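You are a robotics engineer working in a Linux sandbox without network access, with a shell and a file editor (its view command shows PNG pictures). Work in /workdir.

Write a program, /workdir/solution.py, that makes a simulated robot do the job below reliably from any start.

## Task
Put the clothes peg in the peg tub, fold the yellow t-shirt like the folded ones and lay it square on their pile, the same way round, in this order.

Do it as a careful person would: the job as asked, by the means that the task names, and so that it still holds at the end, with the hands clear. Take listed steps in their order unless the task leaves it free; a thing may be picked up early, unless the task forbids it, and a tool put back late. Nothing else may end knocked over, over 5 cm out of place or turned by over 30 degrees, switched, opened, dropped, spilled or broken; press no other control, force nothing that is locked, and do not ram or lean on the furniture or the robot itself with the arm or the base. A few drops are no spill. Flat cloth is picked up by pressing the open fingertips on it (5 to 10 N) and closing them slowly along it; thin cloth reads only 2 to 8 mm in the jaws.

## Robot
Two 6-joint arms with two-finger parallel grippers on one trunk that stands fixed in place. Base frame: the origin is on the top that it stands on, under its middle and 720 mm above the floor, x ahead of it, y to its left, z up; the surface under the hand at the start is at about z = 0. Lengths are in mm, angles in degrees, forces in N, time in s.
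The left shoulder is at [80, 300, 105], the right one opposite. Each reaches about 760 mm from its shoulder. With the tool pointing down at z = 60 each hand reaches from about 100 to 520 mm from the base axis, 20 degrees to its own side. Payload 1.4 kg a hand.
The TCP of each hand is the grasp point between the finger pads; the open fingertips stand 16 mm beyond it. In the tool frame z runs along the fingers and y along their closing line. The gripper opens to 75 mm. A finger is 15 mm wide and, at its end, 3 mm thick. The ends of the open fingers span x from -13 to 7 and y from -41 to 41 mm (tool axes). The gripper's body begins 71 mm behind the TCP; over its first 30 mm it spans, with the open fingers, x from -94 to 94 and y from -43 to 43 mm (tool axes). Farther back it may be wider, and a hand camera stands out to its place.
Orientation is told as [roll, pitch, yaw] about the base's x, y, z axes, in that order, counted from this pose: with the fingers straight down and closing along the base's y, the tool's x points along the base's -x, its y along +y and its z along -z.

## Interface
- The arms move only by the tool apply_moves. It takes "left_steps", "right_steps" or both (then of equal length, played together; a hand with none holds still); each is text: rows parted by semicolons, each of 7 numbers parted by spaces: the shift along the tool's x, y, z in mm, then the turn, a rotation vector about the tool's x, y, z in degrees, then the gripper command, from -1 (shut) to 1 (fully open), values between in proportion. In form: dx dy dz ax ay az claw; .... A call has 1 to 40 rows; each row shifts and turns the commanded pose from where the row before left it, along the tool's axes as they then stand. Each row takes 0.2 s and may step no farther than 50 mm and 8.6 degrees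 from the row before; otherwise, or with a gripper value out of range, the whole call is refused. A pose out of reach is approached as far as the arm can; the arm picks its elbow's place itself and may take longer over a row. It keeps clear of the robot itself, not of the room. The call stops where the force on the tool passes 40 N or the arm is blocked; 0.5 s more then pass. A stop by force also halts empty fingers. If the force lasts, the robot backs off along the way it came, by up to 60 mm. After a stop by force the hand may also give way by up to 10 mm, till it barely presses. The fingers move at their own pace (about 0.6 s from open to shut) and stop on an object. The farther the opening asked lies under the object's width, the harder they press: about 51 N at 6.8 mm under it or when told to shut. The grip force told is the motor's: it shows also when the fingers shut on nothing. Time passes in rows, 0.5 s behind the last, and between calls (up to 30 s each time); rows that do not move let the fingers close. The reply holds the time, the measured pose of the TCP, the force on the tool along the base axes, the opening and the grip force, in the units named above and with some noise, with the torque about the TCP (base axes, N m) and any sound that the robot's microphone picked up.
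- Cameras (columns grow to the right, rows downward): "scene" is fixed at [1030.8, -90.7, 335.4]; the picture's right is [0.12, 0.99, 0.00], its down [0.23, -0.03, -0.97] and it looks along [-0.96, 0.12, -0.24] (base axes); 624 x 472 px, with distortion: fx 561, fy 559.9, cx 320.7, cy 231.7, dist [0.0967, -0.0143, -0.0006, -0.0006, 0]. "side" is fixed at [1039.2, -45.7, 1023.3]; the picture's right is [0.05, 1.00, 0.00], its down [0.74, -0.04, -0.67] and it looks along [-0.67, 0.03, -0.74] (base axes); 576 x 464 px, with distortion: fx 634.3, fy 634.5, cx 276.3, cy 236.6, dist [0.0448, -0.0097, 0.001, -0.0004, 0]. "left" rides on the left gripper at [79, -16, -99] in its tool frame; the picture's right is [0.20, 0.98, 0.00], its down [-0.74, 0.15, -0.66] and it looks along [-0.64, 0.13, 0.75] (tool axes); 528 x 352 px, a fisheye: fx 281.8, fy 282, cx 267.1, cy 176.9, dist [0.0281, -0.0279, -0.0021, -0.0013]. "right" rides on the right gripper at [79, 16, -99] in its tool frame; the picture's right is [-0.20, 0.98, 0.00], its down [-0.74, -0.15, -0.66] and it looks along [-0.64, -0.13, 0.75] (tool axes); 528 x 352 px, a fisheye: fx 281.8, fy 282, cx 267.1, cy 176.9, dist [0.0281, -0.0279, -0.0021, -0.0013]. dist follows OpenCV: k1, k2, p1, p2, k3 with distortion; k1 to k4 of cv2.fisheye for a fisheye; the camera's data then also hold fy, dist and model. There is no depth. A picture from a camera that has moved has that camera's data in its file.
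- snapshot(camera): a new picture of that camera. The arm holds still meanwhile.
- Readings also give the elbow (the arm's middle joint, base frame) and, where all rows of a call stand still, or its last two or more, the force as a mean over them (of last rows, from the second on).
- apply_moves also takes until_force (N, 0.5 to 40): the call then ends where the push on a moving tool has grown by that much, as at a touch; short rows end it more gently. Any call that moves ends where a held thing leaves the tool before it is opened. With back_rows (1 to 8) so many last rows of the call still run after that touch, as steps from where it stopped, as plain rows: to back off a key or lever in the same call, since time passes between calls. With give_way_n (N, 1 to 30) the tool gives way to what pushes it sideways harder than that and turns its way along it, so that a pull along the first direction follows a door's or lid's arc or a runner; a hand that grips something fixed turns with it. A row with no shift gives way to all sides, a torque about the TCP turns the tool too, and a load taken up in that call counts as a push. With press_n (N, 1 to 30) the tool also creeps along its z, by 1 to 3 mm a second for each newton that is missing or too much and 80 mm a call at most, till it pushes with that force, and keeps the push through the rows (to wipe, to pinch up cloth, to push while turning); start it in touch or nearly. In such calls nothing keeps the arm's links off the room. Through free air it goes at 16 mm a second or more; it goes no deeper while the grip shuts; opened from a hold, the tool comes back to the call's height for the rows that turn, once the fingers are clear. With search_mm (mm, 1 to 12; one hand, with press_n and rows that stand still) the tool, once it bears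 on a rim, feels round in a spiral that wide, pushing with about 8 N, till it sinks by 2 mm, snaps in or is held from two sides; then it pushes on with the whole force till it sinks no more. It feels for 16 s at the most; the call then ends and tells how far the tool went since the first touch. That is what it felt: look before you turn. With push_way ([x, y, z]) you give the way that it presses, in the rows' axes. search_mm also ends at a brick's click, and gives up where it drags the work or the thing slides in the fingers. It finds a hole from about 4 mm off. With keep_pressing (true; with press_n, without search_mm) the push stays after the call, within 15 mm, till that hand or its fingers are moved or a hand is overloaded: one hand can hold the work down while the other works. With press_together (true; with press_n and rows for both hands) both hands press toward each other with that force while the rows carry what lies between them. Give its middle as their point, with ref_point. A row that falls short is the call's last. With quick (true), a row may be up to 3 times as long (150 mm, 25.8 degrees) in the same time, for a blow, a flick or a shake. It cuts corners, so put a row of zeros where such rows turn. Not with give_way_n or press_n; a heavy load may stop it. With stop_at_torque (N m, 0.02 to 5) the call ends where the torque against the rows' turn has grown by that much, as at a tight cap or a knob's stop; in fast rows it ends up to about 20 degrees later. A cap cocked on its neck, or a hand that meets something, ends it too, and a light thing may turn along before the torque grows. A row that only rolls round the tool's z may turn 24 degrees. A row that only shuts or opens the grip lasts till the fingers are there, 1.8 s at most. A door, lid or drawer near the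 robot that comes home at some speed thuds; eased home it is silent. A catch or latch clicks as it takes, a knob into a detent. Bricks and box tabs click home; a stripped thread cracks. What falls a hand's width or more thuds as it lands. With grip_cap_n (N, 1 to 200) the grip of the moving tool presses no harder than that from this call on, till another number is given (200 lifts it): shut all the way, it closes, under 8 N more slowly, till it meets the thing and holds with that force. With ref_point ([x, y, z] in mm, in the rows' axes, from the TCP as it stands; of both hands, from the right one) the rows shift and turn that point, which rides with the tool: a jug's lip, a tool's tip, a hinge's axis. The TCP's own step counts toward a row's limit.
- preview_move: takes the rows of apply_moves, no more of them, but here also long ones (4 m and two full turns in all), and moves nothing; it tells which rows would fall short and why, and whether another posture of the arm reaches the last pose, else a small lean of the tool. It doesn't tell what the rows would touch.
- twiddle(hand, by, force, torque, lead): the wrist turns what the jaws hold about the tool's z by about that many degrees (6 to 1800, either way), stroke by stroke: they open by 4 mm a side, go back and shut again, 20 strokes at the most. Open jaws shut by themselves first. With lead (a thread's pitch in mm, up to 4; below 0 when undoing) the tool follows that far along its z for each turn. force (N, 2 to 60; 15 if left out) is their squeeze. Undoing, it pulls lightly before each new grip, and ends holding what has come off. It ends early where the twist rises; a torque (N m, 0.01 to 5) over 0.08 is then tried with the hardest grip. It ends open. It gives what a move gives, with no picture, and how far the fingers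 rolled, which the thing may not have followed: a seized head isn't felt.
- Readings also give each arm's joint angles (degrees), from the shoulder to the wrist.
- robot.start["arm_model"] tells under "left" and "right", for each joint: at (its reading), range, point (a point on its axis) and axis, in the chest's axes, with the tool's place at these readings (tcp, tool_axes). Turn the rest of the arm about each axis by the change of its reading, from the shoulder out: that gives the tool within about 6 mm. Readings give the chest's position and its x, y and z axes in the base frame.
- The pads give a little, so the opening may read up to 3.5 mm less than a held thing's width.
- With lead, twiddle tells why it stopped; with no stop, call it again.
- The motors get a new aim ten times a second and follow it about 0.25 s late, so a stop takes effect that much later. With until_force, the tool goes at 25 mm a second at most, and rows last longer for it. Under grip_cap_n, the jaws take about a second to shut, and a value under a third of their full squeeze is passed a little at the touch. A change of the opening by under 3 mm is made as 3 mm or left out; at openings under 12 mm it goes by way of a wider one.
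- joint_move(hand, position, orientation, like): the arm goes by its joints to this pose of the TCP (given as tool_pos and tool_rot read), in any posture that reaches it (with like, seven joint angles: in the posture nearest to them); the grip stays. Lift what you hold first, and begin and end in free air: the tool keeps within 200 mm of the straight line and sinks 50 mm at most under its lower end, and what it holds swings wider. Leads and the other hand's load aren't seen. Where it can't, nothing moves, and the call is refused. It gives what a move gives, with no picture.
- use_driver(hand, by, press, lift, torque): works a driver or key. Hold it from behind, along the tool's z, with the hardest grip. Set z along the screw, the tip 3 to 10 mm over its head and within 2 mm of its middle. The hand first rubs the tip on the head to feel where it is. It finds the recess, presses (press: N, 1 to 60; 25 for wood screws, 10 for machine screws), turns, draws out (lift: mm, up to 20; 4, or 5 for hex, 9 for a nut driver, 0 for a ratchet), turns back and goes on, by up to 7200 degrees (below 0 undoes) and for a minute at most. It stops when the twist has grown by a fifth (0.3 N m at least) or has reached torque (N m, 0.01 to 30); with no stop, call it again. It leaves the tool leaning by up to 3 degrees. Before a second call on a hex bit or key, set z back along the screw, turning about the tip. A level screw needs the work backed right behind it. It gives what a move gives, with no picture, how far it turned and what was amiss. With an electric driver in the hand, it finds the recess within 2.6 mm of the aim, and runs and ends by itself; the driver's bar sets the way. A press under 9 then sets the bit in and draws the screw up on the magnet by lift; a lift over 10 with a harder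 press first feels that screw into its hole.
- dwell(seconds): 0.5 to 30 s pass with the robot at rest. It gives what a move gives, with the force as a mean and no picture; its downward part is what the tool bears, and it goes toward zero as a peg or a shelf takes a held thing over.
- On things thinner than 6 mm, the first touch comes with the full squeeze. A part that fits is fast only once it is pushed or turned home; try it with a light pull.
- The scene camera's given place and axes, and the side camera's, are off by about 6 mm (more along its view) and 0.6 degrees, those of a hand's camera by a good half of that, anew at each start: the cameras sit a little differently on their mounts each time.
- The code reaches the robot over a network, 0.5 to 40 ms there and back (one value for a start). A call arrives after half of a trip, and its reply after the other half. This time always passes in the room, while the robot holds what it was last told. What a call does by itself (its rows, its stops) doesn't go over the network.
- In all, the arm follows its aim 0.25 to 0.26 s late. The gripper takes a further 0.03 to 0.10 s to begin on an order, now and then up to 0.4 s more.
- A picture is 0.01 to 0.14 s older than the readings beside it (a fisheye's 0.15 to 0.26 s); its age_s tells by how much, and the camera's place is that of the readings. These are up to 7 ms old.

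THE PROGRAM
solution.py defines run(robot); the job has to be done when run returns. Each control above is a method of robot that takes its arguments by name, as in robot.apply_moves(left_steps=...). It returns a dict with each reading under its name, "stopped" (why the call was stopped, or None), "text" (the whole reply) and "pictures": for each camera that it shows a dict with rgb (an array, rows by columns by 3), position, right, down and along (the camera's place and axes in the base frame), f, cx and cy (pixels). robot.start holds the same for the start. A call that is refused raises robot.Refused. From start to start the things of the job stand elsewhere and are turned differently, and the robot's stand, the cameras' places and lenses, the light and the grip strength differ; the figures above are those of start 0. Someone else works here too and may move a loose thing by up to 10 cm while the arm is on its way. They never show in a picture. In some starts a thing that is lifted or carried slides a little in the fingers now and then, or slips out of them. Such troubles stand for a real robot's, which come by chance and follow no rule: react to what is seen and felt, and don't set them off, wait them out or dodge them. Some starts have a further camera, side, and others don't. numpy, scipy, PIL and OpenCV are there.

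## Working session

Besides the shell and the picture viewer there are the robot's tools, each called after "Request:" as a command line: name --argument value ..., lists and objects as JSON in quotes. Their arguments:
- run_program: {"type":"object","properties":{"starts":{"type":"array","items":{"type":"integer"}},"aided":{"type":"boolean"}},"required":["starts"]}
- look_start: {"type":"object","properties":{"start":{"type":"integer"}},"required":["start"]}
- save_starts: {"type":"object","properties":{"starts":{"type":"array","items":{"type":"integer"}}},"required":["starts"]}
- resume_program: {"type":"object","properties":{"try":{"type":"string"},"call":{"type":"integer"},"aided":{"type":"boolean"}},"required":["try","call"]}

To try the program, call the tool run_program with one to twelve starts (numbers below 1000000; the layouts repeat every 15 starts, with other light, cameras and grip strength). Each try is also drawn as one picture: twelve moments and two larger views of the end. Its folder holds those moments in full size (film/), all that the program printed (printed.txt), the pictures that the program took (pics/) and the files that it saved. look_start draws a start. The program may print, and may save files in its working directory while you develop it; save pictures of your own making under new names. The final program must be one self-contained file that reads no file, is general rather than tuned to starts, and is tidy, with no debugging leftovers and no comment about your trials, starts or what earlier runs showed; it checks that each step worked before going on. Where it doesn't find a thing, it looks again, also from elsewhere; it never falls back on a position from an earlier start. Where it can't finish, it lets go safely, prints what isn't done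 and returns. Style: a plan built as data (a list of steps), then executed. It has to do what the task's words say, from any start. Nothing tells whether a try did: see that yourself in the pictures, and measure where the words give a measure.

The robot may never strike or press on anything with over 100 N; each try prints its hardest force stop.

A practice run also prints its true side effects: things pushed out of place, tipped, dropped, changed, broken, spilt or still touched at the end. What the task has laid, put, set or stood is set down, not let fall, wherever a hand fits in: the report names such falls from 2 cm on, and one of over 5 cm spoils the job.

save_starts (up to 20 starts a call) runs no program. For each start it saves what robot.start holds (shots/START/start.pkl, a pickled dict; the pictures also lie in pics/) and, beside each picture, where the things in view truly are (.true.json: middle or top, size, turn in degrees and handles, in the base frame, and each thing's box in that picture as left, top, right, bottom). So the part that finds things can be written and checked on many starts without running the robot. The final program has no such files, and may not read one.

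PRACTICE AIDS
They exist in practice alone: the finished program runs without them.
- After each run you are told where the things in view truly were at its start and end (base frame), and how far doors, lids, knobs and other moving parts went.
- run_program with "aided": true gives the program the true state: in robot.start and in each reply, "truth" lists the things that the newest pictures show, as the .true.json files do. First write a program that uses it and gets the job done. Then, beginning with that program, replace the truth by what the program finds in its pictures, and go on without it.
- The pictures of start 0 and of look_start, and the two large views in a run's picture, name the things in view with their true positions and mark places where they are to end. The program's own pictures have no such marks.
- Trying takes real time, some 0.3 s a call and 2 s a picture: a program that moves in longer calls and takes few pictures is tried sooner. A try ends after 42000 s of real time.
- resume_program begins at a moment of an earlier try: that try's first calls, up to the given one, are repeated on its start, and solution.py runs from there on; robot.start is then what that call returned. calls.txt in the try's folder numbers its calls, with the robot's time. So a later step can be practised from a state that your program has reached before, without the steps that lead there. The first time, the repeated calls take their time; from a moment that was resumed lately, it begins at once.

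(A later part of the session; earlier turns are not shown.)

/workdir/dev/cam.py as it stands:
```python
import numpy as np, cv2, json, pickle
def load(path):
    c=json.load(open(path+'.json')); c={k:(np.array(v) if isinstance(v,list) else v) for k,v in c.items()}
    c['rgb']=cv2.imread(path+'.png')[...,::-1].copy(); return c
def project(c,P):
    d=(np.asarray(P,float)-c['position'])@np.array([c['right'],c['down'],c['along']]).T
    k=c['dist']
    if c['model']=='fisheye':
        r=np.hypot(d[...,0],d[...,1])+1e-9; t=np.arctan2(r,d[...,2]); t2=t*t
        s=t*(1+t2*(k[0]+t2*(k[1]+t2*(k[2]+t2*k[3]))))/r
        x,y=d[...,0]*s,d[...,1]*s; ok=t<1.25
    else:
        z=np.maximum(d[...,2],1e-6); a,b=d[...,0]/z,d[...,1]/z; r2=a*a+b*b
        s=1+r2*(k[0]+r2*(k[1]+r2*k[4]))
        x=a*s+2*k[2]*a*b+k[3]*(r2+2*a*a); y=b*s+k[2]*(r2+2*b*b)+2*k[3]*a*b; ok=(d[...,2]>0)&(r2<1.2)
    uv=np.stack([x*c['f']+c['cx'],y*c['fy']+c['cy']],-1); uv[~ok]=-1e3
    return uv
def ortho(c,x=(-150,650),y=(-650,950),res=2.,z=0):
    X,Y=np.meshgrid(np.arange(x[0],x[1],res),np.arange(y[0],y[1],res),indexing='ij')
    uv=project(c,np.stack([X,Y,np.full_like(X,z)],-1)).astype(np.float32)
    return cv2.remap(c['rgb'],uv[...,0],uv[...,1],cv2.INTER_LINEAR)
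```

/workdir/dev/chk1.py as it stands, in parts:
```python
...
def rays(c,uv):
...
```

View /workdir/view/a.png

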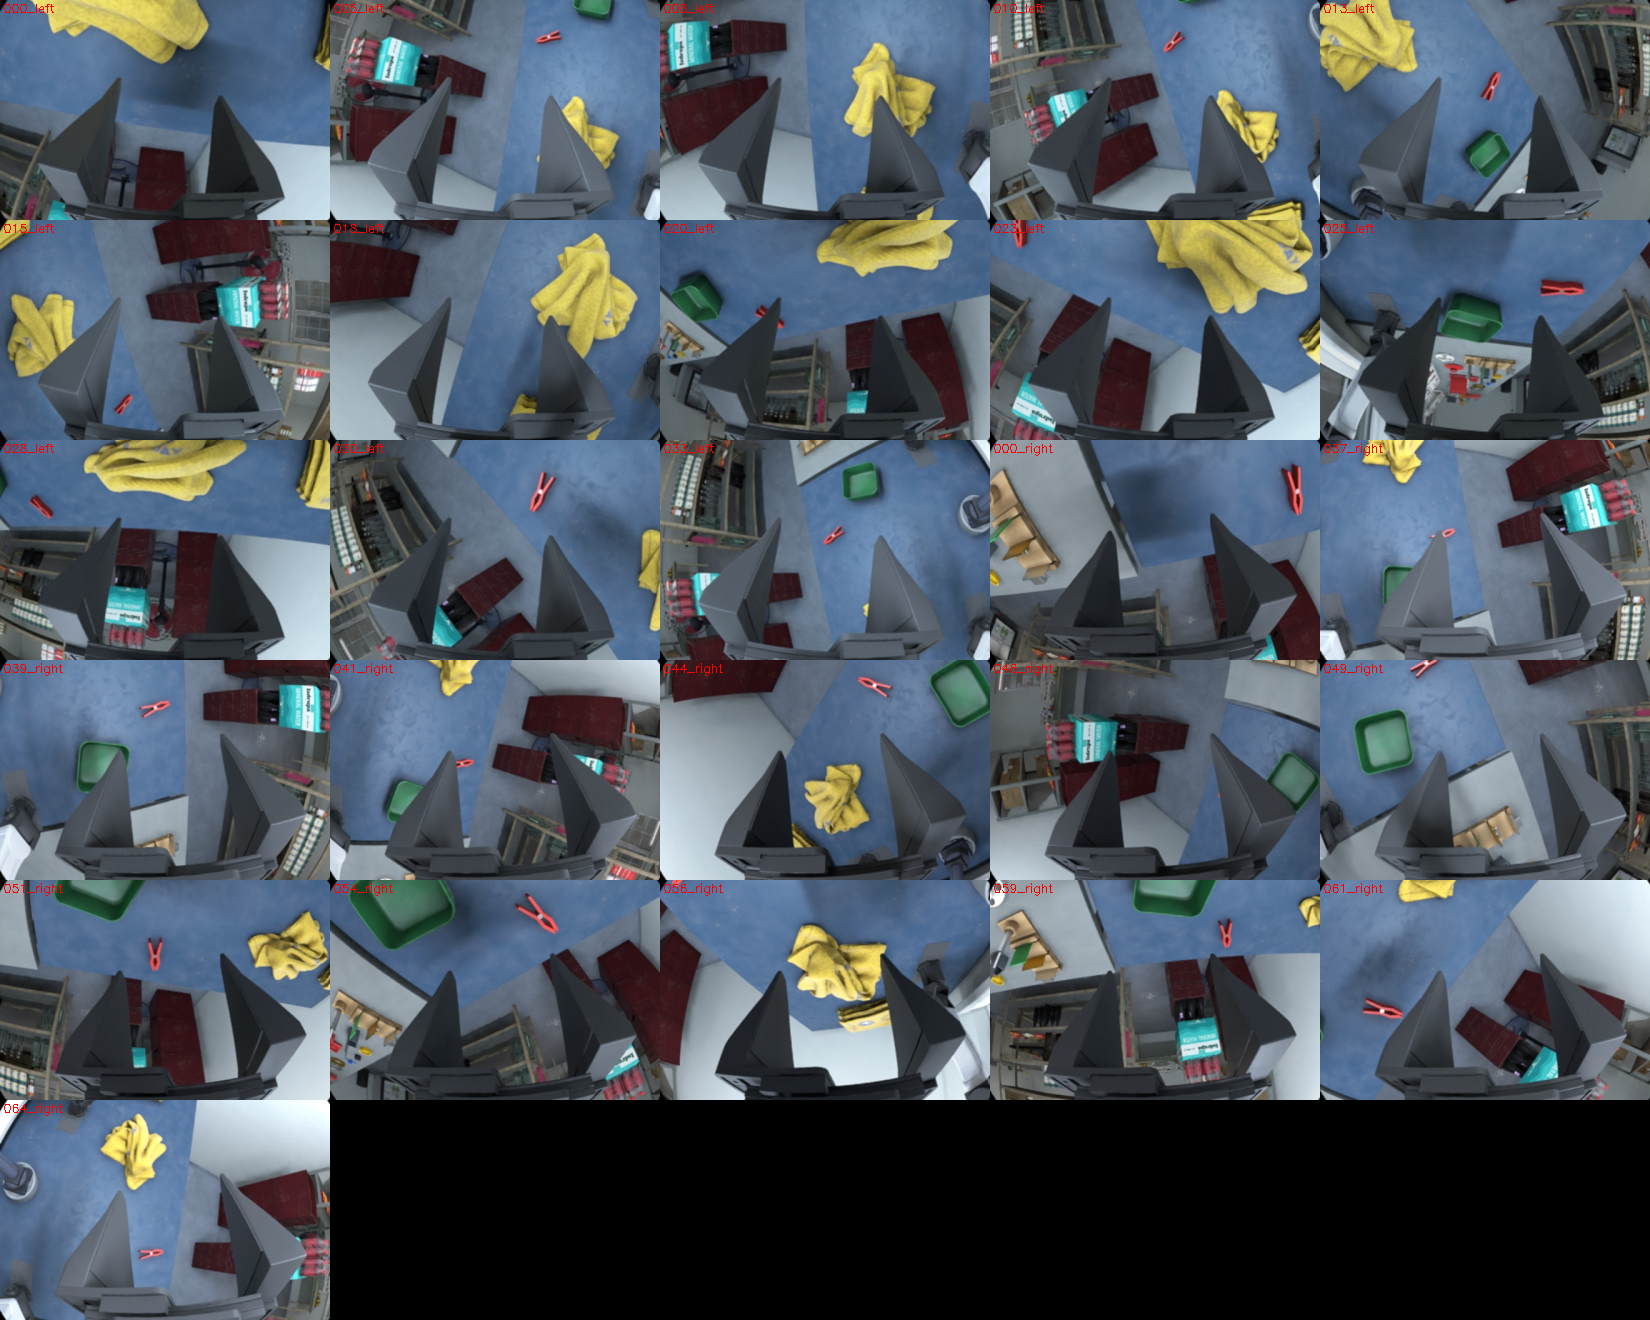

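```bash
cd /workdir; python3 - <<'EOF'
import cv2,glob,numpy as np
def crop(f,box,s):
    i=cv2.imread(f)[box[1]:box[3],box[0]:box[2]]; return cv2.resize(i,(s,int(s*i.shape[0]/i.shape[1])),interpolation=cv2.INTER_CUBIC)
a=crop('runs/009_start15/pics/018_left.png',(300,10,510,220),700)
b=crop('runs/009_start15/pics/013_left.png',(0,0,170,170),700)
c=crop('runs/013_start12/pics/022_scene.png',(330,250,540,400),700)
d=crop('runs/013_start12/pics/000_scene.png',(330,250,540,400),700)
cv2.imwrite('view/a.png',np.vstack([np.hstack([a,b]),np.hstack([d,c])]))
EOF
```

```text
(no output)
```

View /workdir/view/a.png

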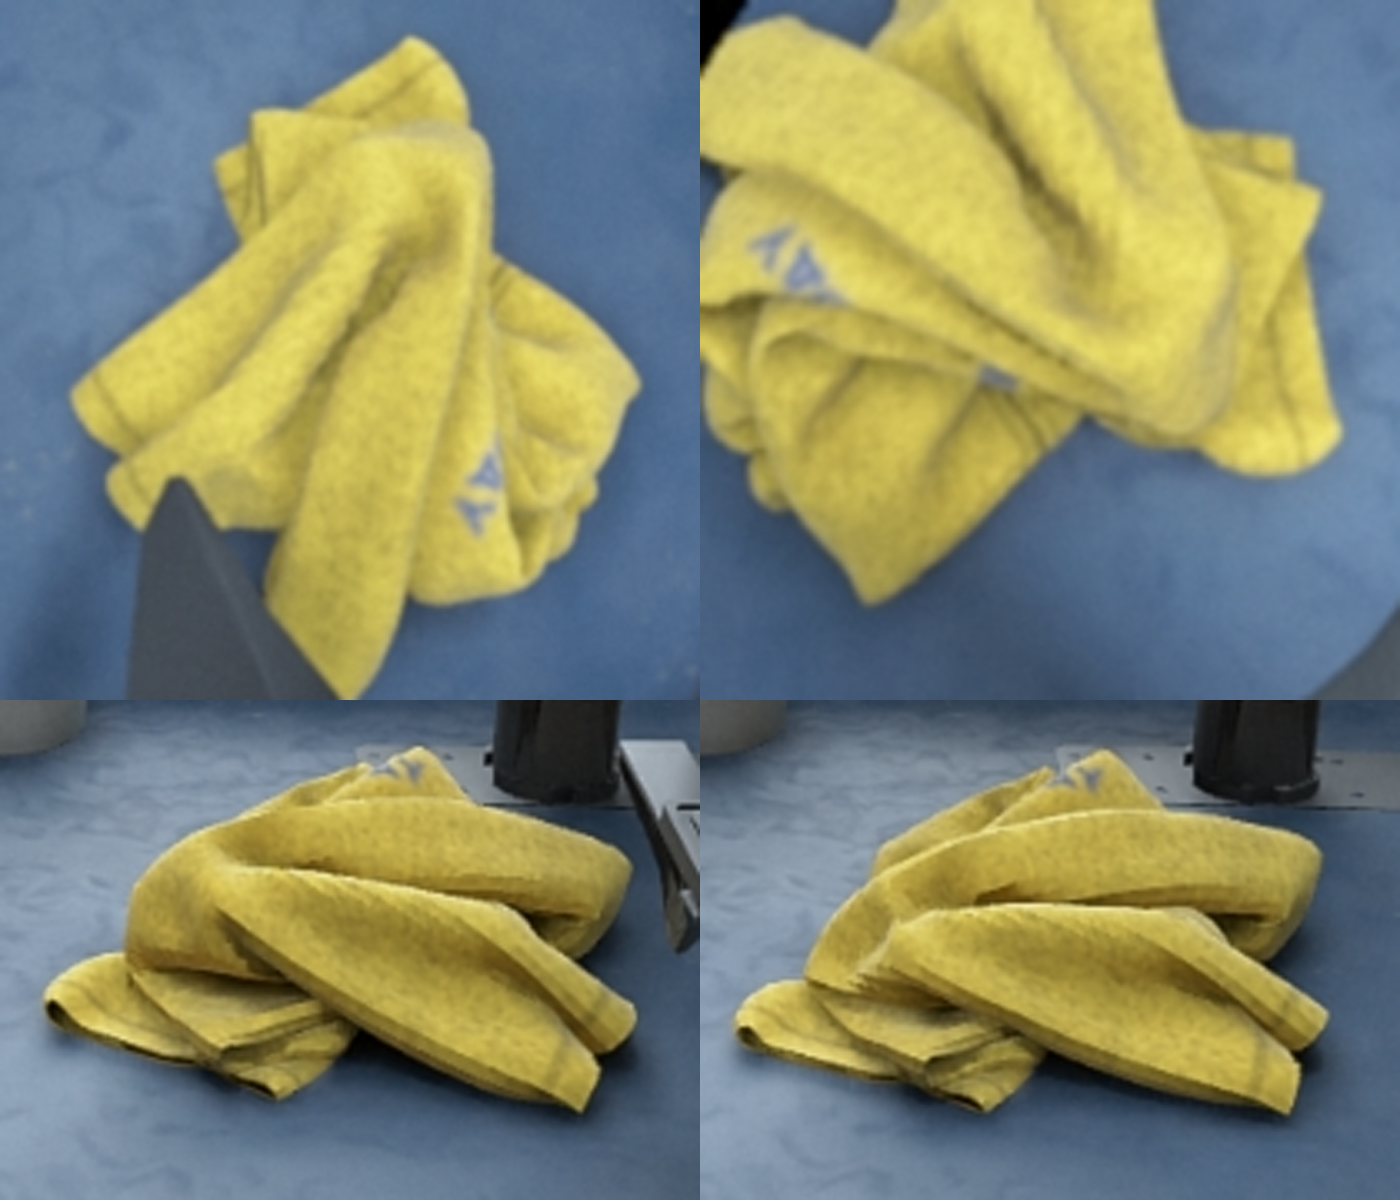

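```bash
cd /workdir; cat dev/e6.py | head -40; python3 - <<'EOF'
import pickle,numpy as np
D=pickle.load(open('runs/009_start15/rec.pkl','rb'))
print(D.keys()); 
for r in D['rec']:
    h=r['cam']; 
    if h in('left','right'): print(h,r['read'][h+'_joint angles'],r['read'][h+'_tool_pos'],r['read'][h+'_opening'],np.round(r['pic']['position']), r['pic'].get('age_s'))
    else: print(h,r['pic']['position'])
print(D['rec'][2]['pic'].keys())
EOF
```

```text
def run(robot):
    b=Bot(robot); b.log('start')
    for h,xy,hd,tl in [('left',(110,100),-60,0),('left',(490,380),0,15),('right',(480,-300),0,10),('right',(110,-130),0,0),('right',(480,40),0,35),('right',(480,40),90,35)]:
        b.go('over',**{h:[W((*xy,170),hd,tl,G(40)),W((*xy,36),hd,tl)]})
        o=[]
        for z in range(28,-3,-5):
            L=b.go(f'z{z}',**{h:[W((*xy,z),hd,tl)]},sync=False,tail=2); o.append(f"{z}:{L[h+'_tool_pos'][2]:.0f}/{L[h+'_ft_force'][2]:.0f}")
            if L['stopped']: break
        b.go('up',**{h:[W((*xy,30),hd,tl)]},sync=False)
        R=b.cmd[h][1]; t0=b.last['clock']
        L=b.go('press',**{h:[W()]*6},press_n=6,push_way=list(R.T@[0,0,-1]))
        o.append(f"press {L[h+'_tool_pos']} {L[h+'_ft_force'][2]} t{L['clock']-t0:.1f}")
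        L=b.go('rest',**{h:[W()]*2}); o.append(f"rest {L[h+'_tool_pos'][2]} {L[h+'_ft_force'][2]}")
        L=b.go('up',**{h:[W((*xy,100),hd,tl)]}); o.append(f"up {L[h+'_tool_pos'][2]}")
        b.go('up',**{h:[W((*xy,170),hd,tl)]})
        if h=='left': b.go('up',left=[W((300,330,250),'r',0)])
        print(h,xy,*o)
    L=robot.apply_moves(left_steps='0 0 -49 0 0 1 1;'*9+'0 0 -49 0 0 0 1'); print(L['text'][-500:],L['stopped'],L.keys())
dict_keys(['rec', 'start'])
scene [ 997.5 -144.1  433.5]
side [1518.4 -266.2 1038.4]
left [-0.3, -10.5, 0.0, 68.9, 80.4, 49.4, 90.5] [322.7, 159.5, 415.3] 75.0 [252. 164. 523.] 0.217
left [15.6, -16.9, 0.0, 83.8, 80.3, 75.5, 90.9] [294.5, 146.8, 321.3] 75.0 [234. 111. 429.] 0.212
left [45.5, -15.1, 0.0, 69.8, 80.2, 84.9, 95.2] [219.2, 54.9, 386.7] 75.0 [129.  49. 479.] 0.207
left [59.6, -0.3, 0.0, 75.3, 79.9, 120.2, -84.8] [326.2, 86.3, 311.5] 75.0 [302. 159. 416.] 0.237
left [30.5, -9.7, 0.0, 70.4, 79.9, 130.3, -90.0] [363.6, 284.9, 404.5] 75.0 [281. 329. 493.] 0.22
left [-20.3, 0.2, 0.0, 78.9, 80.5, 60.0, 79.5] [393.4, 294.9, 287.6] 75.0 [360. 261. 408.] 0.233
left [34.8, 0.4, 0.0, 84.4, 81.8, 89.2, 0.5] [283.1, 141.7, 207.5] 75.0 [192. 186. 287.] 0.227
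left [20.3, 15.0, 0.0, 78.1, 78.7, 90.4, 39.6] [366.7, 158.0, 163.9] 75.0 [284. 121. 255.] 0.228
left [49.7, 15.2, 0.0, 77.7, 69.8, 75.6, -39.3] [292.2, 3.5, 166.0] 75.0 [277. 115. 229.] 0.224
left [9.0, -19.7, 0.0, 100.5, 78.8, 88.8, -1.7] [262.7, 265.6, 211.2] 75.0 [153. 271. 278.] 0.213
left [29.4, 28.8, 0.0, 52.0, 69.3, 60.4, 59.7] [403.7, -26.1, 250.6] 75.0 [322.   0. 346.] 0.227
left [25.4, -10.1, 0.0, 69.0, 79.7, 49.0, 91.3] [239.7, 57.4, 415.4] 75.0 [178.  93. 523.] 0.22
right [-1.4, -10.7, 0.0, 67.8, 82.7, 48.4, 88.9] [315.7, -162.6, 418.2] 75.0 [ 244. -168.  525.] 0.233
right [16.3, -17.0, 0.0, 83.9, 80.3, 75.9, 91.4] [293.0, -145.3, 320.4] 75.0 [ 232. -108.  428.] 0.262
right [44.7, -15.1, 0.0, 71.4, 78.7, 84.7, 94.7] [225.3, -53.1, 381.4] 75.0 [134. -46. 473.] 0.247
right [59.8, 0.0, 0.0, 74.1, 80.6, 119.8, -84.9] [325.3, -84.3, 314.6] 75.0 [ 302. -157.  418.] 0.254
right [29.6, -10.6, 0.0, 71.5, 79.1, 130.0, -90.9] [362.6, -289.7, 404.2] 75.0 [ 278. -333.  492.] 0.236
right [-19.3, -0.3, 0.0, 79.4, 79.8, 60.1, 80.8] [394.3, -289.3, 288.3] 75.0 [ 360. -256.  408.] 0.26
right [34.4, 0.1, 0.0, 85.1, 81.8, 89.1, 0.1] [281.9, -144.5, 205.8] 75.0 [ 190. -188.  285.] 0.253
right [20.1, 14.5, 0.0, 78.0, 78.5, 90.3, 39.4] [367.3, -158.4, 166.9] 75.0 [ 283. -121.  257.] 0.235
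right [49.9, 15.5, 0.0, 77.8, 69.7, 75.3, -39.4] [291.5, -1.9, 164.1] 75.0 [ 277. -113.  226.] 0.254
right [9.7, -19.5, 0.0, 99.9, 79.2, 89.7, -0.7] [262.6, -264.9, 213.0] 75.0 [ 152. -268.  279.] 0.243
right [29.5, 29.8, 0.0, 49.8, 70.8, 60.0, 59.7] [403.3, 27.9, 253.5] 75.0 [321.   1. 349.] 0.257
right [25.3, -11.4, 0.0, 71.3, 78.8, 48.8, 91.5] [237.1, -58.9, 411.6] 75.0 [176. -94. 519.] 0.25
dict_keys(['position', 'right', 'down', 'along', 'f', 'cx', 'cy', 'fy', 'dist', 'model', 'age_s', 'rgb'])
```

```bash
cd /workdir; cat > dev/ba1.py <<'EOF'
import sys,time; sys.path.insert(0,'/workdir/dev')
from chk1 import *
from scipy.spatial.transform import Rotation as Rot
import scipy.sparse as sp
from scipy.sparse.linalg import spsolve
def fingermask(recs,h):
    ims=np.array([r['pic']['rgb'] for r in recs if r['cam']==h]).astype(float)
    g=ims.mean(-1); sat=ims.max(-1)-ims.min(-1)
    m=((np.percentile(sat/ (g+10),90,axis=0)<.22)&(np.percentile(g,90,axis=0)<135)).astype(np.uint8)
    m[:100]=0
    m=cv2.morphologyEx(m,cv2.MORPH_OPEN,np.ones((3,3)))
    n,l,st,_=cv2.connectedComponentsWithStats(m); m=np.isin(l,[i for i in range(1,n) if st[i,4]>1500]).astype(np.uint8)
    return cv2.dilate(m,np.ones((13,13)))
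def feats(c,mask):
    g=cv2.cvtColor(c['rgb'],cv2.COLOR_RGB2GRAY); g=cv2.createCLAHE(3,(6,6)).apply(g)
    k,d=cv2.SIFT_create(2500,contrastThreshold=.015,enable_precise_upscale=True).detectAndCompute(g,None if mask is None else (1-mask)*255)
    uv=np.array([p.pt for p in k]); d=np.sqrt(d/d.sum(1,keepdims=True))
    return uv,d,rays(c,uv)
def match(a,b,ca,cb):
    S=a[1]@b[1].T
    t=cb['position']-ca['position']; t=t/np.linalg.norm(t)
    n=np.cross(t,a[2]); n/=np.linalg.norm(n,axis=1)[:,None]
    S[np.abs(n@b[2].T)>.16]=0
    j=S.argmax(1); i=np.arange(len(j)); s1=S[i,j]; back=S.argmax(0); S[i,j]=0; s2=S.max(1)
    ok=(back[j]==i)&(np.sqrt(2-2*s1.clip(0,1))<.8*np.sqrt(2-2*s2))&(s1>.85)
    i,j=i[ok],j[ok]
    if len(i)<12: return None
    m=a[2][i].mean(0)+b[2][j].mean(0); Rm=Rot.align_vectors([[0,0,1]],[m])[0].as_matrix()
    p,q=a[2][i]@Rm.T,b[2][j]@Rm.T; ok=(p[:,2]>.3)&(q[:,2]>.3); i,j,p,q=i[ok],j[ok],p[ok],q[ok]
    if len(i)<12: return None
    E,inl=cv2.findEssentialMat(p[:,:2]/p[:,2:],q[:,:2]/q[:,2:],np.eye(3),cv2.RANSAC,.999,.005)
    if inl is None or inl.sum()<12 or inl.mean()<.4: return None
    inl=inl[:,0]>0; return i[inl],j[inl]
def build(s):
    D=pickle.load(open(f'/workdir/runs/009_start{s}/rec.pkl','rb')); R=D['rec']
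    M={h:fingermask(R,h) for h in('left','right')}
    F=[feats(r['pic'],M.get(r['cam'])) for r in R]
    par={}
    def find(x):
        while par.setdefault(x,x)!=x: x=par[x]
        return x
    N=np.zeros((len(R),len(R)),int)
    for a in range(len(R)):
        for b in range(a+1,len(R)):
            m=match(F[a],F[b],R[a]['pic'],R[b]['pic'])
            if m is None: continue
            N[a,b]=N[b,a]=len(m[0])
            for i,j in zip(*m): par[find((a,i))]=find((b,j))
    T={}
    for x in list(par): T.setdefault(find(x),[]).append(x)
    T=[t for t in T.values() if len({a for a,_ in t})==len(t)]
    print(s,'feats',[len(f[0]) for f in F]); print(N.sum(1),len(T))
    pickle.dump((R,[(f[0],f[2]) for f in F],T,M),open(f'/tmp/tr{s}.pkl','wb'))
if __name__=='__main__':
    for s in sys.argv[1:]:
        t=time.time(); build(int(s)); print(time.time()-t)
EOF
python3 dev/ba1.py 15 12 18; python3 -c "
import pickle,cv2,numpy as np
R,F,T,M=pickle.load(open('/tmp/tr15.pkl','rb'))
out=[]
for k in (0,2,4,7,8,14,20,21,22):
    im=R[k]['pic']['rgb'][...,::-1].copy()
    if R[k]['cam'] in M: im[M[R[k]['cam']]>0]//=2
    for t in T:
        for a,i in t:
            if a==k: cv2.circle(im,tuple(np.round(F[a][0][i]).astype(int)),2,(0,0,255) if len(t)>2 else (0,255,0),-1)
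    out.append(cv2.resize(im,(528,352)))
cv2.imwrite('view/a.png',np.vstack([np.hstack(out[i:i+3]) for i in (0,3,6)]))
"
```

```text
15 feats [2501, 2261, 1780, 1418, 1765, 1683, 2058, 1400, 1581, 1509, 1227, 1524, 1715, 1787, 1848, 1363, 1501, 895, 1376, 1295, 1141, 1134, 903, 1234, 1021, 1316]
[  92   92 1005  798 1160  867  794  302  536  541  424  580  869  967
 1256  911  999  621  666  373  666  531  355  523  594  764] 2919
35.88706183433533
12 feats [2433, 2500, 1600, 1369, 1714, 1721, 1714, 1231, 1528, 1365, 1352, 1525, 1577, 1628, 1605, 1321, 1255, 920, 1310, 1312, 1225, 1144, 1036, 1174, 904, 1059]
[  38   85 1053  960 1249  695  573  399  486  558  311  455  834  873
 1190  909  788  539  604  410  673  674  318  566  596  690] 2767
38.29627585411072
18 feats [2110, 988, 1994, 1728, 1983, 1944, 2010, 1697, 1891, 1797, 1814, 1863, 1987, 1983, 1681, 1433, 1458, 775, 1357, 1233, 1174, 1147, 905, 1181, 966, 1130]
[  0  45 649 503 806 621 540 109 408 506 469 580 665 737 885 826 705 271
 493 248 533 664 168 517 228 492] 2170
45.263530254364014
```

View /workdir/view/a.png

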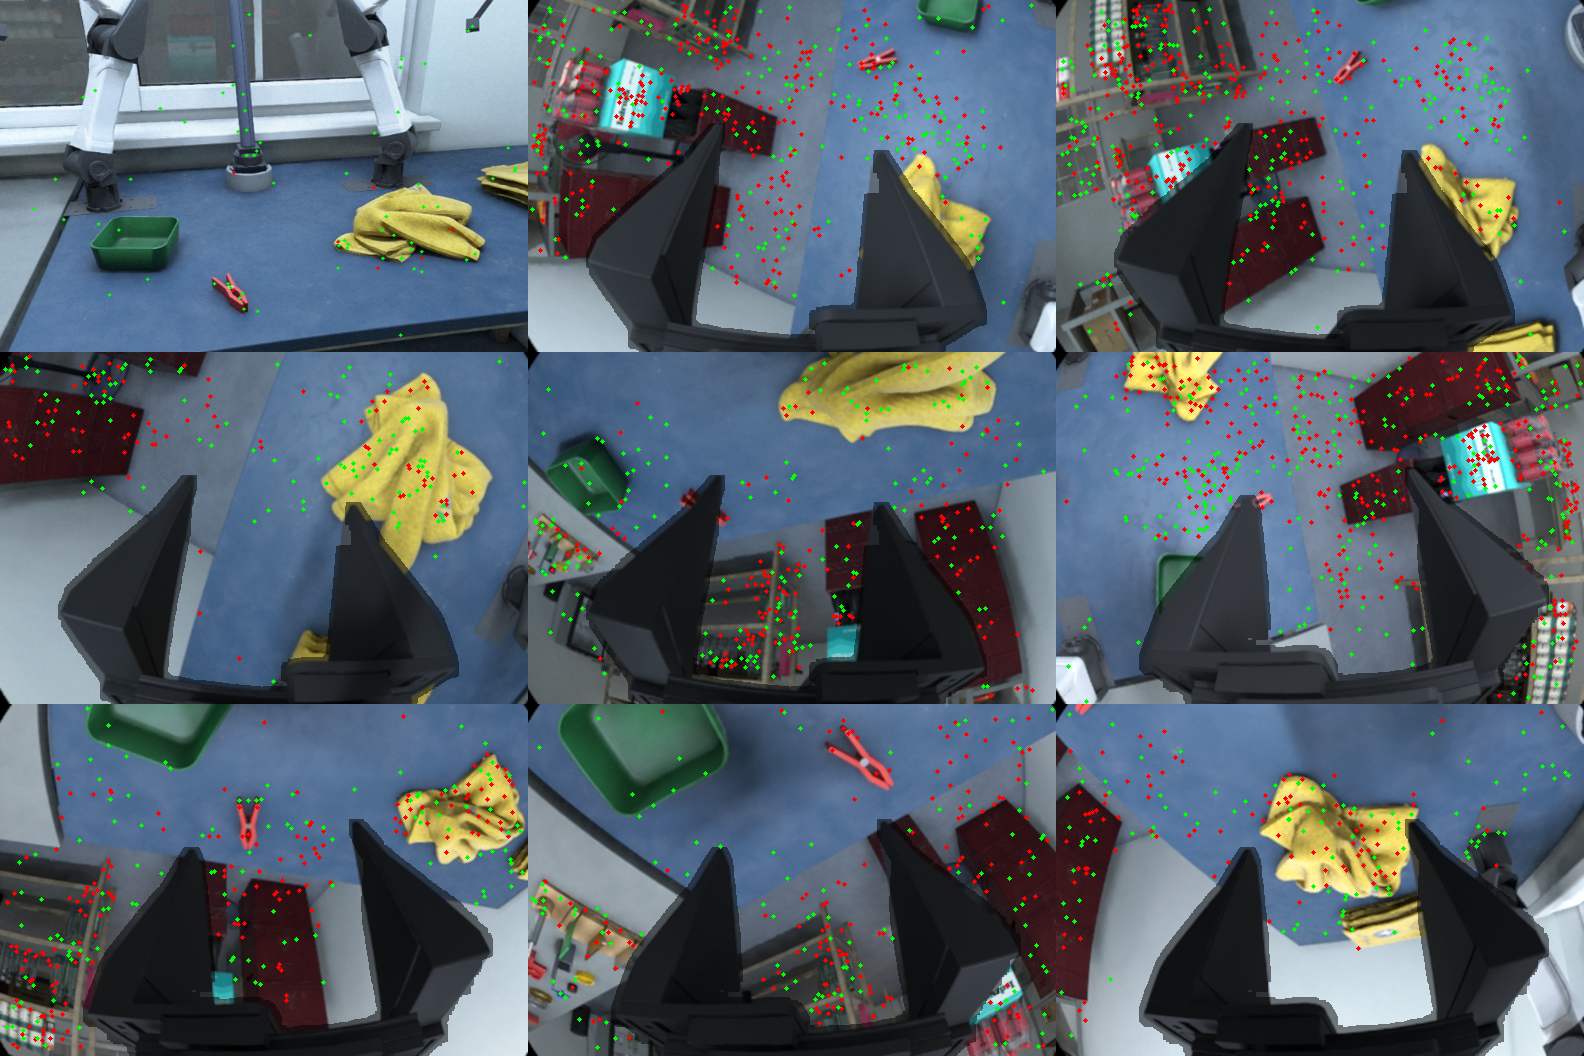

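```bash
cd /workdir; cat > dev/ba2.py <<'EOF'
import sys,time; sys.path.insert(0,'/workdir/dev')
from chk1 import *
from scipy.spatial.transform import Rotation as Rot
import scipy.sparse as sp
def skew(v):
    K=np.zeros(v.shape[:-1]+(3,3)); K[...,0,1]=-v[...,2];K[...,0,2]=v[...,1];K[...,1,0]=v[...,2];K[...,1,2]=-v[...,0];K[...,2,0]=-v[...,1];K[...,2,1]=v[...,0]; return K
def solve(s):
    R,F,T,M=pickle.load(open(f'/tmp/tr{s}.pkl','rb'))
    T=[[o for o in t if o[0]>1] for t in T]; T=[t for t in T if len(t)>1]
    ci=np.array([a for t in T for a,_ in t]); pi=np.array([k for k,t in enumerate(T) for _ in t]); d0=np.array([F[a][1][i] for t in T for a,i in t]); uv=np.array([F[a][0][i] for t in T for a,i in t])
    hsv=[cv2.cvtColor(cv2.GaussianBlur(r['pic']['rgb'],(0,0),2),cv2.COLOR_RGB2HSV) for r in R]
    col=np.array([hsv[a][int(v),int(u)] for a,(u,v) in zip(ci,uv)])
    blue=np.bincount(pi,(col[:,0]>98)&(col[:,0]<118)&(col[:,1]>75))/np.bincount(pi)>.7
    n=len(R); C0=np.array([r['pic']['position'] for r in R]); dp=np.zeros((n,3)); Q=np.tile(np.eye(3),(n,1,1)); m=len(T)
    def tri():
        d=np.einsum('nij,nj->ni',Q[ci],d0); c=(C0+dp)[ci]; A=np.eye(3)-d[:,:,None]*d[:,None]; H=np.zeros((m,3,3)); g=np.zeros((m,3))
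        w=.002; np.add.at(H,pi,A+w*np.eye(3)); np.add.at(g,pi,np.einsum('nij,nj->ni',A,c)+w*(c+900*d)); return np.linalg.solve(H,g[...,None])[...,0]
    X=tri(); zt=np.zeros(m); zw=np.zeros(m)
    for it in range(45):
        sc=max(.003,.06*.8**it)
        if it in(6,12): X=tri()
        d=np.einsum('nij,nj->ni',Q[ci],d0); v=X[pi]-(C0+dp)[ci]; L=np.linalg.norm(v,axis=1); u=v/L[:,None]
        e=u-d; r=np.linalg.norm(e,axis=1); w=1/(1+(r/sc)**2)/.002**2
        if it>20: w*=r<.012
        JX=(np.eye(3)-u[:,:,None]*u[:,None])/L[:,None,None]; JC=np.concatenate([-JX,skew(d)],2)
        if it in(15,20,25,30):
            t=blue&(np.abs(X[:,2])<(40 if it==15 else 10))&(X[:,0]<545)&(np.abs(X[:,1])<360); zw[:]=0; zw[t]=1/1.**2
        U=np.zeros((n,6,6)); np.add.at(U,ci,np.einsum('n,nki,nkj->nij',w,JC,JC)); V=np.zeros((m,3,3)); np.add.at(V,pi,np.einsum('n,nki,nkj->nij',w,JX,JX))
        gc=np.zeros((n,6)); np.add.at(gc,ci,-np.einsum('n,nki,nk->ni',w,JC,e)); gx=np.zeros((m,3)); np.add.at(gx,pi,-np.einsum('n,nki,nk->ni',w,JX,e))
        dist=np.bincount(pi,L)/np.bincount(pi)
        V+=np.eye(3)*(1/(.3*dist)**2)[:,None,None]; zz=zw/(1+((X[:,2]-zt)/4)**2); V[:,2,2]+=zz; gx[:,2]+=zz*(zt-X[:,2])
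        pw=np.r_[[1/10**2]*3,[1/.07**2]*3]; U+=np.diag(pw); gc-=pw*np.c_[dp,Rot.from_matrix(Q).as_rotvec()]
        Wm=np.zeros((m,n,6,3)); Wm[pi,ci]=np.einsum('n,nki,nkj->nij',w,JC,JX); Wm=Wm.reshape(m,n*6,3); Vi=np.linalg.inv(V); Y=Wm@Vi
        S=sp.block_diag(list(U)).toarray()-Y.transpose(1,0,2).reshape(n*6,-1)@Wm.transpose(1,0,2).reshape(n*6,-1).T
        dc=np.linalg.solve(S,gc.ravel()-np.einsum('mij,mj->i',Y,gx)); X+=np.einsum('mij,mj->mi',Vi,gx-np.einsum('mij,i->mj',Wm,dc)); dc=dc.reshape(n,6)
        dp+=dc[:,:3]; Q=Rot.from_rotvec(dc[:,3:]).as_matrix()@Q
    print(s,'median px',np.median(r)*282,'inl',(r<.006).mean(),'table',(zw>0).sum(),'std',np.std(X[zw>0,2]),'floor',np.median(X[np.abs(X[:,2]+720)<40,2]))
    return R,dp,Q,np.bincount(ci,r<.006,n),np.sqrt(np.diag(np.linalg.inv(S))).reshape(n,6),X
if __name__=='__main__':
  out={}
  for s,peg in [(15,(438,-93,9)),(12,(420,-144,9)),(18,(292,-249,9))]:
    R,dp,Q,cnt,sd,X=solve(s); out[s]=(R,dp,Q,cnt)
    for k,r in enumerate(R):
        if k<2: continue
        h=r['cam']; c=dict(r['pic']); tcp=np.array(r['read'][h+'_tool_pos']); t2=c['position']+dp[k]+Q[k]@(tcp-c['position'])
        c['position']=c['position']+dp[k]
        for a in('right','down','along'): c[a]=Q[k]@c[a]
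        im=c['rgb'].astype(int); m=((im[...,0]>1.8*im[...,1])&(im[...,0]>1.6*im[...,2])&(im[...,0]>70)).astype(np.uint8)
        uv=project(c,np.array([peg]))[0]; n,l,st,ce=cv2.connectedComponentsWithStats(cv2.dilate(m,np.ones((3,3))))
        best=[(np.linalg.norm(ce[i]-uv),i) for i in range(1,n) if st[i,4]>60]; pe=''
        if best and min(best)[0]<25:
            d=rays(c,ce[min(best)[1]]); pe=np.round((c['position']+d*(9-c['position'][2])/d[2])[:2]-peg[:2],1)
        np.set_printoptions(suppress=True,linewidth=200)
        print(h[0],int(cnt[k]),np.round(np.array(r['read'][h+'_joint angles'])[[0,1,3,4,5,6]]).astype(int),'dtcp',np.round(t2-tcp,1),'rot',np.round(np.degrees(Rot.from_matrix(Q[k]).as_rotvec()),1),'peg',pe)
  pickle.dump(out,open('/tmp/ba.pkl','wb'))
EOF
time python3 dev/ba2.py
```

```text
15 median px 0.3019662441131169 inl 0.8942495126705653 table 505 std 0.1648649579559053 floor -721.2540782432004
l 439 [  0 -10  69  80  49  90] dtcp [ 2.1  5.4 -1.2] rot [0.1 0.2 0.8] peg [0.8 2.5]
l 328 [ 16 -17  84  80  76  91] dtcp [ 1.4  5.8 -3.3] rot [0.3 0.2 0.8] peg 
l 491 [ 46 -15  70  80  85  95] dtcp [ 1.5  0.2 -2.9] rot [ 0.8 -0.1  0.7] peg [0.7 1.5]
l 397 [ 60   0  75  80 120 -85] dtcp [-2.8 -0.6 -5.3] rot [ 0.5 -0.4  0.6] peg [0.7 2.4]
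l 351 [ 30 -10  70  80 130 -90] dtcp [-2.2  1.5 -2.9] rot [ 0.1 -0.2  0.2] peg [0.  1.3]
l 162 [-20   0  79  80  60  80] dtcp [-0.3  8.3 -3. ] rot [-0.4  0.2  0.5] peg 
l 279 [35  0 84 82 89  0] dtcp [ 0.4 -1.8 -3.4] rot [ 0.5 -0.4  0.9] peg [-25.   -9.1]
l 217 [20 15 78 79 90 40] dtcp [ 2.5  3.2 -4.5] rot [0.3 0.1 0.6] peg [16.1  6.7]
l 195 [ 50  15  78  70  76 -39] dtcp [-0.9 -3.1 -5.2] rot [ 0.7 -0.7  1. ] peg [0.6 1.8]
l 251 [  9 -20 100  79  89  -2] dtcp [-0.3  0.5 -2.2] rot [ 0.1 -0.2  0.6] peg [0.8 1.6]
l 398 [29 29 52 69 60 60] dtcp [ 6.2  0.6 -4.7] rot [0.9 0.1 0.9] peg [4. 4.]
l 434 [ 25 -10  69  80  49  91] dtcp [ 0.9 -1.7 -3.2] rot [ 0.5 -0.1  0.6] peg [1.8 2.6]
r 544 [ -1 -11  68  83  48  89] dtcp [ 0.2 -5.8  5.9] rot [ 1.5 -0.6 -0.7] peg [27.6 11.5]
r 376 [ 16 -17  84  80  76  91] dtcp [ 0.9 -4.7  5.1] rot [ 1.9 -1.1 -1.3] peg [9.1 3.2]
r 401 [ 45 -15  71  79  85  95] dtcp [-2.3  0.8  6.9] rot [ 2.2 -0.1 -0.8] peg [11.8  5. ]
r 258 [ 60   0  74  81 120 -85] dtcp [-6.4 11.7  1.4] rot [ 2.9 -0.8 -1.3] peg [12.9  7.2]
r 285 [ 30 -11  72  79 130 -91] dtcp [1.9 6.9 5.5] rot [ 3.  -2.5 -0.3] peg 
r 174 [-19   0  79  80  60  81] dtcp [ 1.4 -9.6  3.1] rot [ 1.2 -1.4 -1.2] peg [-7.6 -2.9]
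r 261 [34  0 85 82 89  0] dtcp [6.1 5.1 2.2] rot [ 1.7 -1.3 -1.9] peg [1.6 3.2]
r 188 [20 14 78 78 90 39] dtcp [ 7.8 -0.9  1.9] rot [ 1.4 -1.7 -1.7] peg [1.3 1.8]
r 152 [ 50  16  78  70  75 -39] dtcp [-0.9 11.9  1.7] rot [ 1.  -0.5 -1.9] peg 
r 212 [ 10 -20 100  79  90  -1] dtcp [ 9.1 -1.5  5.2] rot [ 1.7 -1.9 -1.4] peg [2.6 4.9]
r 226 [30 30 50 71 60 60] dtcp [4.  2.5 0.8] rot [ 1.1 -0.1 -1.2] peg [1. 3.]
r 321 [ 25 -11  71  79  49  92] dtcp [-2.2  0.1  4.6] rot [ 1.3  0.1 -0.5] peg [6.1 2.9]
12 median px 0.28364037468507497 inl 0.8863519753719856 table 309 std 0.19978782745667376 floor -714.3556693256733
l 434 [ -2 -11  70  80  49  90] dtcp [ 3.2 -2.5 -9. ] rot [2.2 2.6 1.5] peg [6.7 5.3]
l 353 [ 17 -16  83  80  76  92] dtcp [ 1.3 -0.2 -8.8] rot [3.3 2.  1.1] peg 
l 463 [ 45 -15  70  80  85  95] dtcp [  4.1   3.9 -12.7] rot [4.  0.5 1.4] peg [6.  5.1]
l 359 [ 60   0  75  80 120 -85] dtcp [10.8 11.8  1.6] rot [ 4.1 -0.1  0.5] peg [7.  5.5]
l 270 [ 30 -11  72  79 130 -91] dtcp [0.7 6.  1.2] rot [3.2 1.9 0.7] peg [26.7 23.9]
l 200 [-20   0  79  80  60  80] dtcp [ 1.  -8.3 -4.6] rot [1.5 3.4 0.4] peg 
l 241 [35  0 84 82 90  1] dtcp [ 0.2 12.3 -2.3] rot [3.6 0.8 0.3] peg [1.3 2.8]
l 214 [20 14 79 78 90 40] dtcp [-3.4  2.9 -1.5] rot [ 3.3  1.8 -0.2] peg [21.9 17.8]
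l 181 [ 49  15  78  70  75 -40] dtcp [11.1 17.9 -6.1] rot [ 3.9 -0.1  0.4] peg [7.3 6. ]
l 212 [ 10 -20 101  79  90   0] dtcp [-6.9  4.1 -3.9] rot [2.8 2.  0.2] peg [6.4 5.6]
l 377 [29 31 47 72 60 60] dtcp [  2.6   5.8 -10.8] rot [3.8 1.3 1.1] peg [6.4 5.1]
l 369 [ 26 -10  70  79  49  91] dtcp [  3.7   0.1 -10.4] rot [3.4 1.3 1.3] peg [6.4 5.1]
r 486 [  0 -10  68  81  49  90] dtcp [-4.   1.3 12.2] rot [-0.2 -4.4  2.3] peg 
r 345 [ 15 -16  83  81  75  90] dtcp [-0.4  5.9 10.3] rot [ 0.6 -3.2  2.8] peg [5.2 4.5]
r 333 [ 46 -16  72  79  85  95] dtcp [-7.1  7.9 10.2] rot [ 0.9 -2.4  3.1] peg [30.6 23.4]
r 196 [ 60   1  74  80 120 -84] dtcp [-5.7  9.1 -0.4] rot [0.7 0.3 2.6] peg [-1.5  2.7]
r 248 [ 31 -10  70  80 130 -90] dtcp [-2.9  9.9  0.9] rot [ 0.4 -0.3  2.9] peg 
r 215 [-21   0  78  81  60  79] dtcp [ 1.5  0.6 11.5] rot [-0.5 -4.2  2.6] peg [-0.9  2.4]
r 312 [35  0 84 83 89  1] dtcp [-0.4 10.3  3. ] rot [ 2.2 -1.4  2.7] peg [4.  3.6]
r 247 [20 15 78 78 90 39] dtcp [2.6 9.7 4.5] rot [ 2.  -2.   2.9] peg [4.8 3.5]
r 132 [ 50  15  78  70  75 -39] dtcp [-1.1  7.3  3.2] rot [ 2.2 -1.2  2.7] peg 
r 240 [ 10 -19 100  79  89  -1] dtcp [2.5 9.3 4.6] rot [ 1.3 -2.6  3.2] peg [3.6 3.4]
r 215 [29 29 52 70 60 59] dtcp [-0.7  4.1  8. ] rot [ 1.6 -3.2  2.5] peg [6.5 5.4]
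r 268 [ 26 -11  71  78  49  92] dtcp [-5.4  3.  10. ] rot [ 1.5 -3.9  2.5] peg [18.  14.9]
18 median px 0.31320798553297685 inl 0.8662109375 table 159 std 0.18307348248807398 floor -717.2055999223842
l 250 [  0 -11  69  81  49  90] dtcp [4.2 1.5 6.8] rot [-0.3 -0.7  2.3] peg [6.8 8.1]
l 184 [ 16 -17  85  79  76  91] dtcp [ 5.3 -0.4  6.6] rot [-0.8 -2.1  2.6] peg 
l 327 [ 45 -15  69  80  85  95] dtcp [-1.  -4.   9.4] rot [-2.5 -1.4  2.4] peg 
l 287 [ 60   0  75  80 120 -85] dtcp [-0.8  1.3 12.4] rot [-2.6 -2.7  2.3] peg [3.6 2. ]
l 227 [ 31 -10  70  80 131 -90] dtcp [-2.4  2.4 10.2] rot [-2.4 -3.8  1.8] peg 
l 65 [-20   0  79  80  60  79] dtcp [7.8 1.2 2.8] rot [ 0.7 -0.8  1.9] peg 
l 231 [34  0 84 82 89  0] dtcp [ 0.5 -1.5  2.5] rot [-0.4 -2.5  2.4] peg [3.3 3.3]
l 164 [20 15 78 78 91 40] dtcp [ 3.1 -6.9  2.4] rot [ 0.  -2.9  1.9] peg 
l 197 [ 50  15  78  70  75 -40] dtcp [2.5 0.3 1.2] rot [ 0.2 -1.9  2.3] peg [5.3 3.5]
l 239 [ 10 -20 100  80  90   0] dtcp [0.4 0.3 4. ] rot [-0.  -2.5  2.2] peg 
l 289 [30 29 51 70 60 60] dtcp [-1.8 -6.   1.8] rot [-0.1 -1.1  2.3] peg 
l 319 [ 25 -10  70  79  49  91] dtcp [ 0.4 -0.7  5.4] rot [-0.5 -0.6  2.2] peg [2.1 2.9]
r 365 [  0 -11  69  80  50  90] dtcp [ 1.8 -2.  -4.8] rot [ 0.   2.1 -3.2] peg 
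r 323 [ 16 -17  84  80  75  92] dtcp [ 2.8 -2.4 -3.7] rot [-0.6  1.1 -3.4] peg [-7.8  2.7]
r 285 [ 45 -15  71  80  85  95] dtcp [ 4.  -1.4 -5.5] rot [-0.8  0.7 -3.3] peg [-3.7  1.3]
r 130 [ 60   0  75  81 120 -85] dtcp [ 0.7 -3.9 -2. ] rot [-0.2 -0.2 -2.8] peg [-6.9 -2. ]
r 209 [ 30 -10  70  80 130 -91] dtcp [-4.9  0.  -3.2] rot [ 0.6 -0.2 -2.1] peg [-15.  -10.8]
r 135 [-20  -1  81  79  60  80] dtcp [-1.2 -2.5 -2.9] rot [ 0.3  1.8 -3. ] peg [ 0.1 -0.3]
r 240 [35  0 84 82 90  0] dtcp [ 0.9 -1.7 -1.5] rot [-0.8 -0.1 -3.1] peg [20.  15.9]
r 196 [20 15 78 78 90 40] dtcp [ 1.6 -1.2 -0.8] rot [-1.2  0.  -2.9] peg [4.1 2.7]
r 89 [ 50  15  78  70  75 -40] dtcp [ 3.9 -5.9 -2.6] rot [-1.6  0.3 -3.2] peg 
r 220 [ 10 -20 100  79  89   0] dtcp [-1.3  1.5 -1.5] rot [-0.2  0.3 -2.8] peg [9.6 6.5]
r 133 [30 29 52 69 60 60] dtcp [ 6.4 -2.7 -5.6] rot [-1.6  1.3 -3.3] peg 
r 218 [ 24 -10  69  80  48  90] dtcp [ 4.7 -0.2 -4.8] rot [-1.3  1.9 -2.9] peg 
real	0m6.968s
user	0m11.927s
sys	0m0.392s
```

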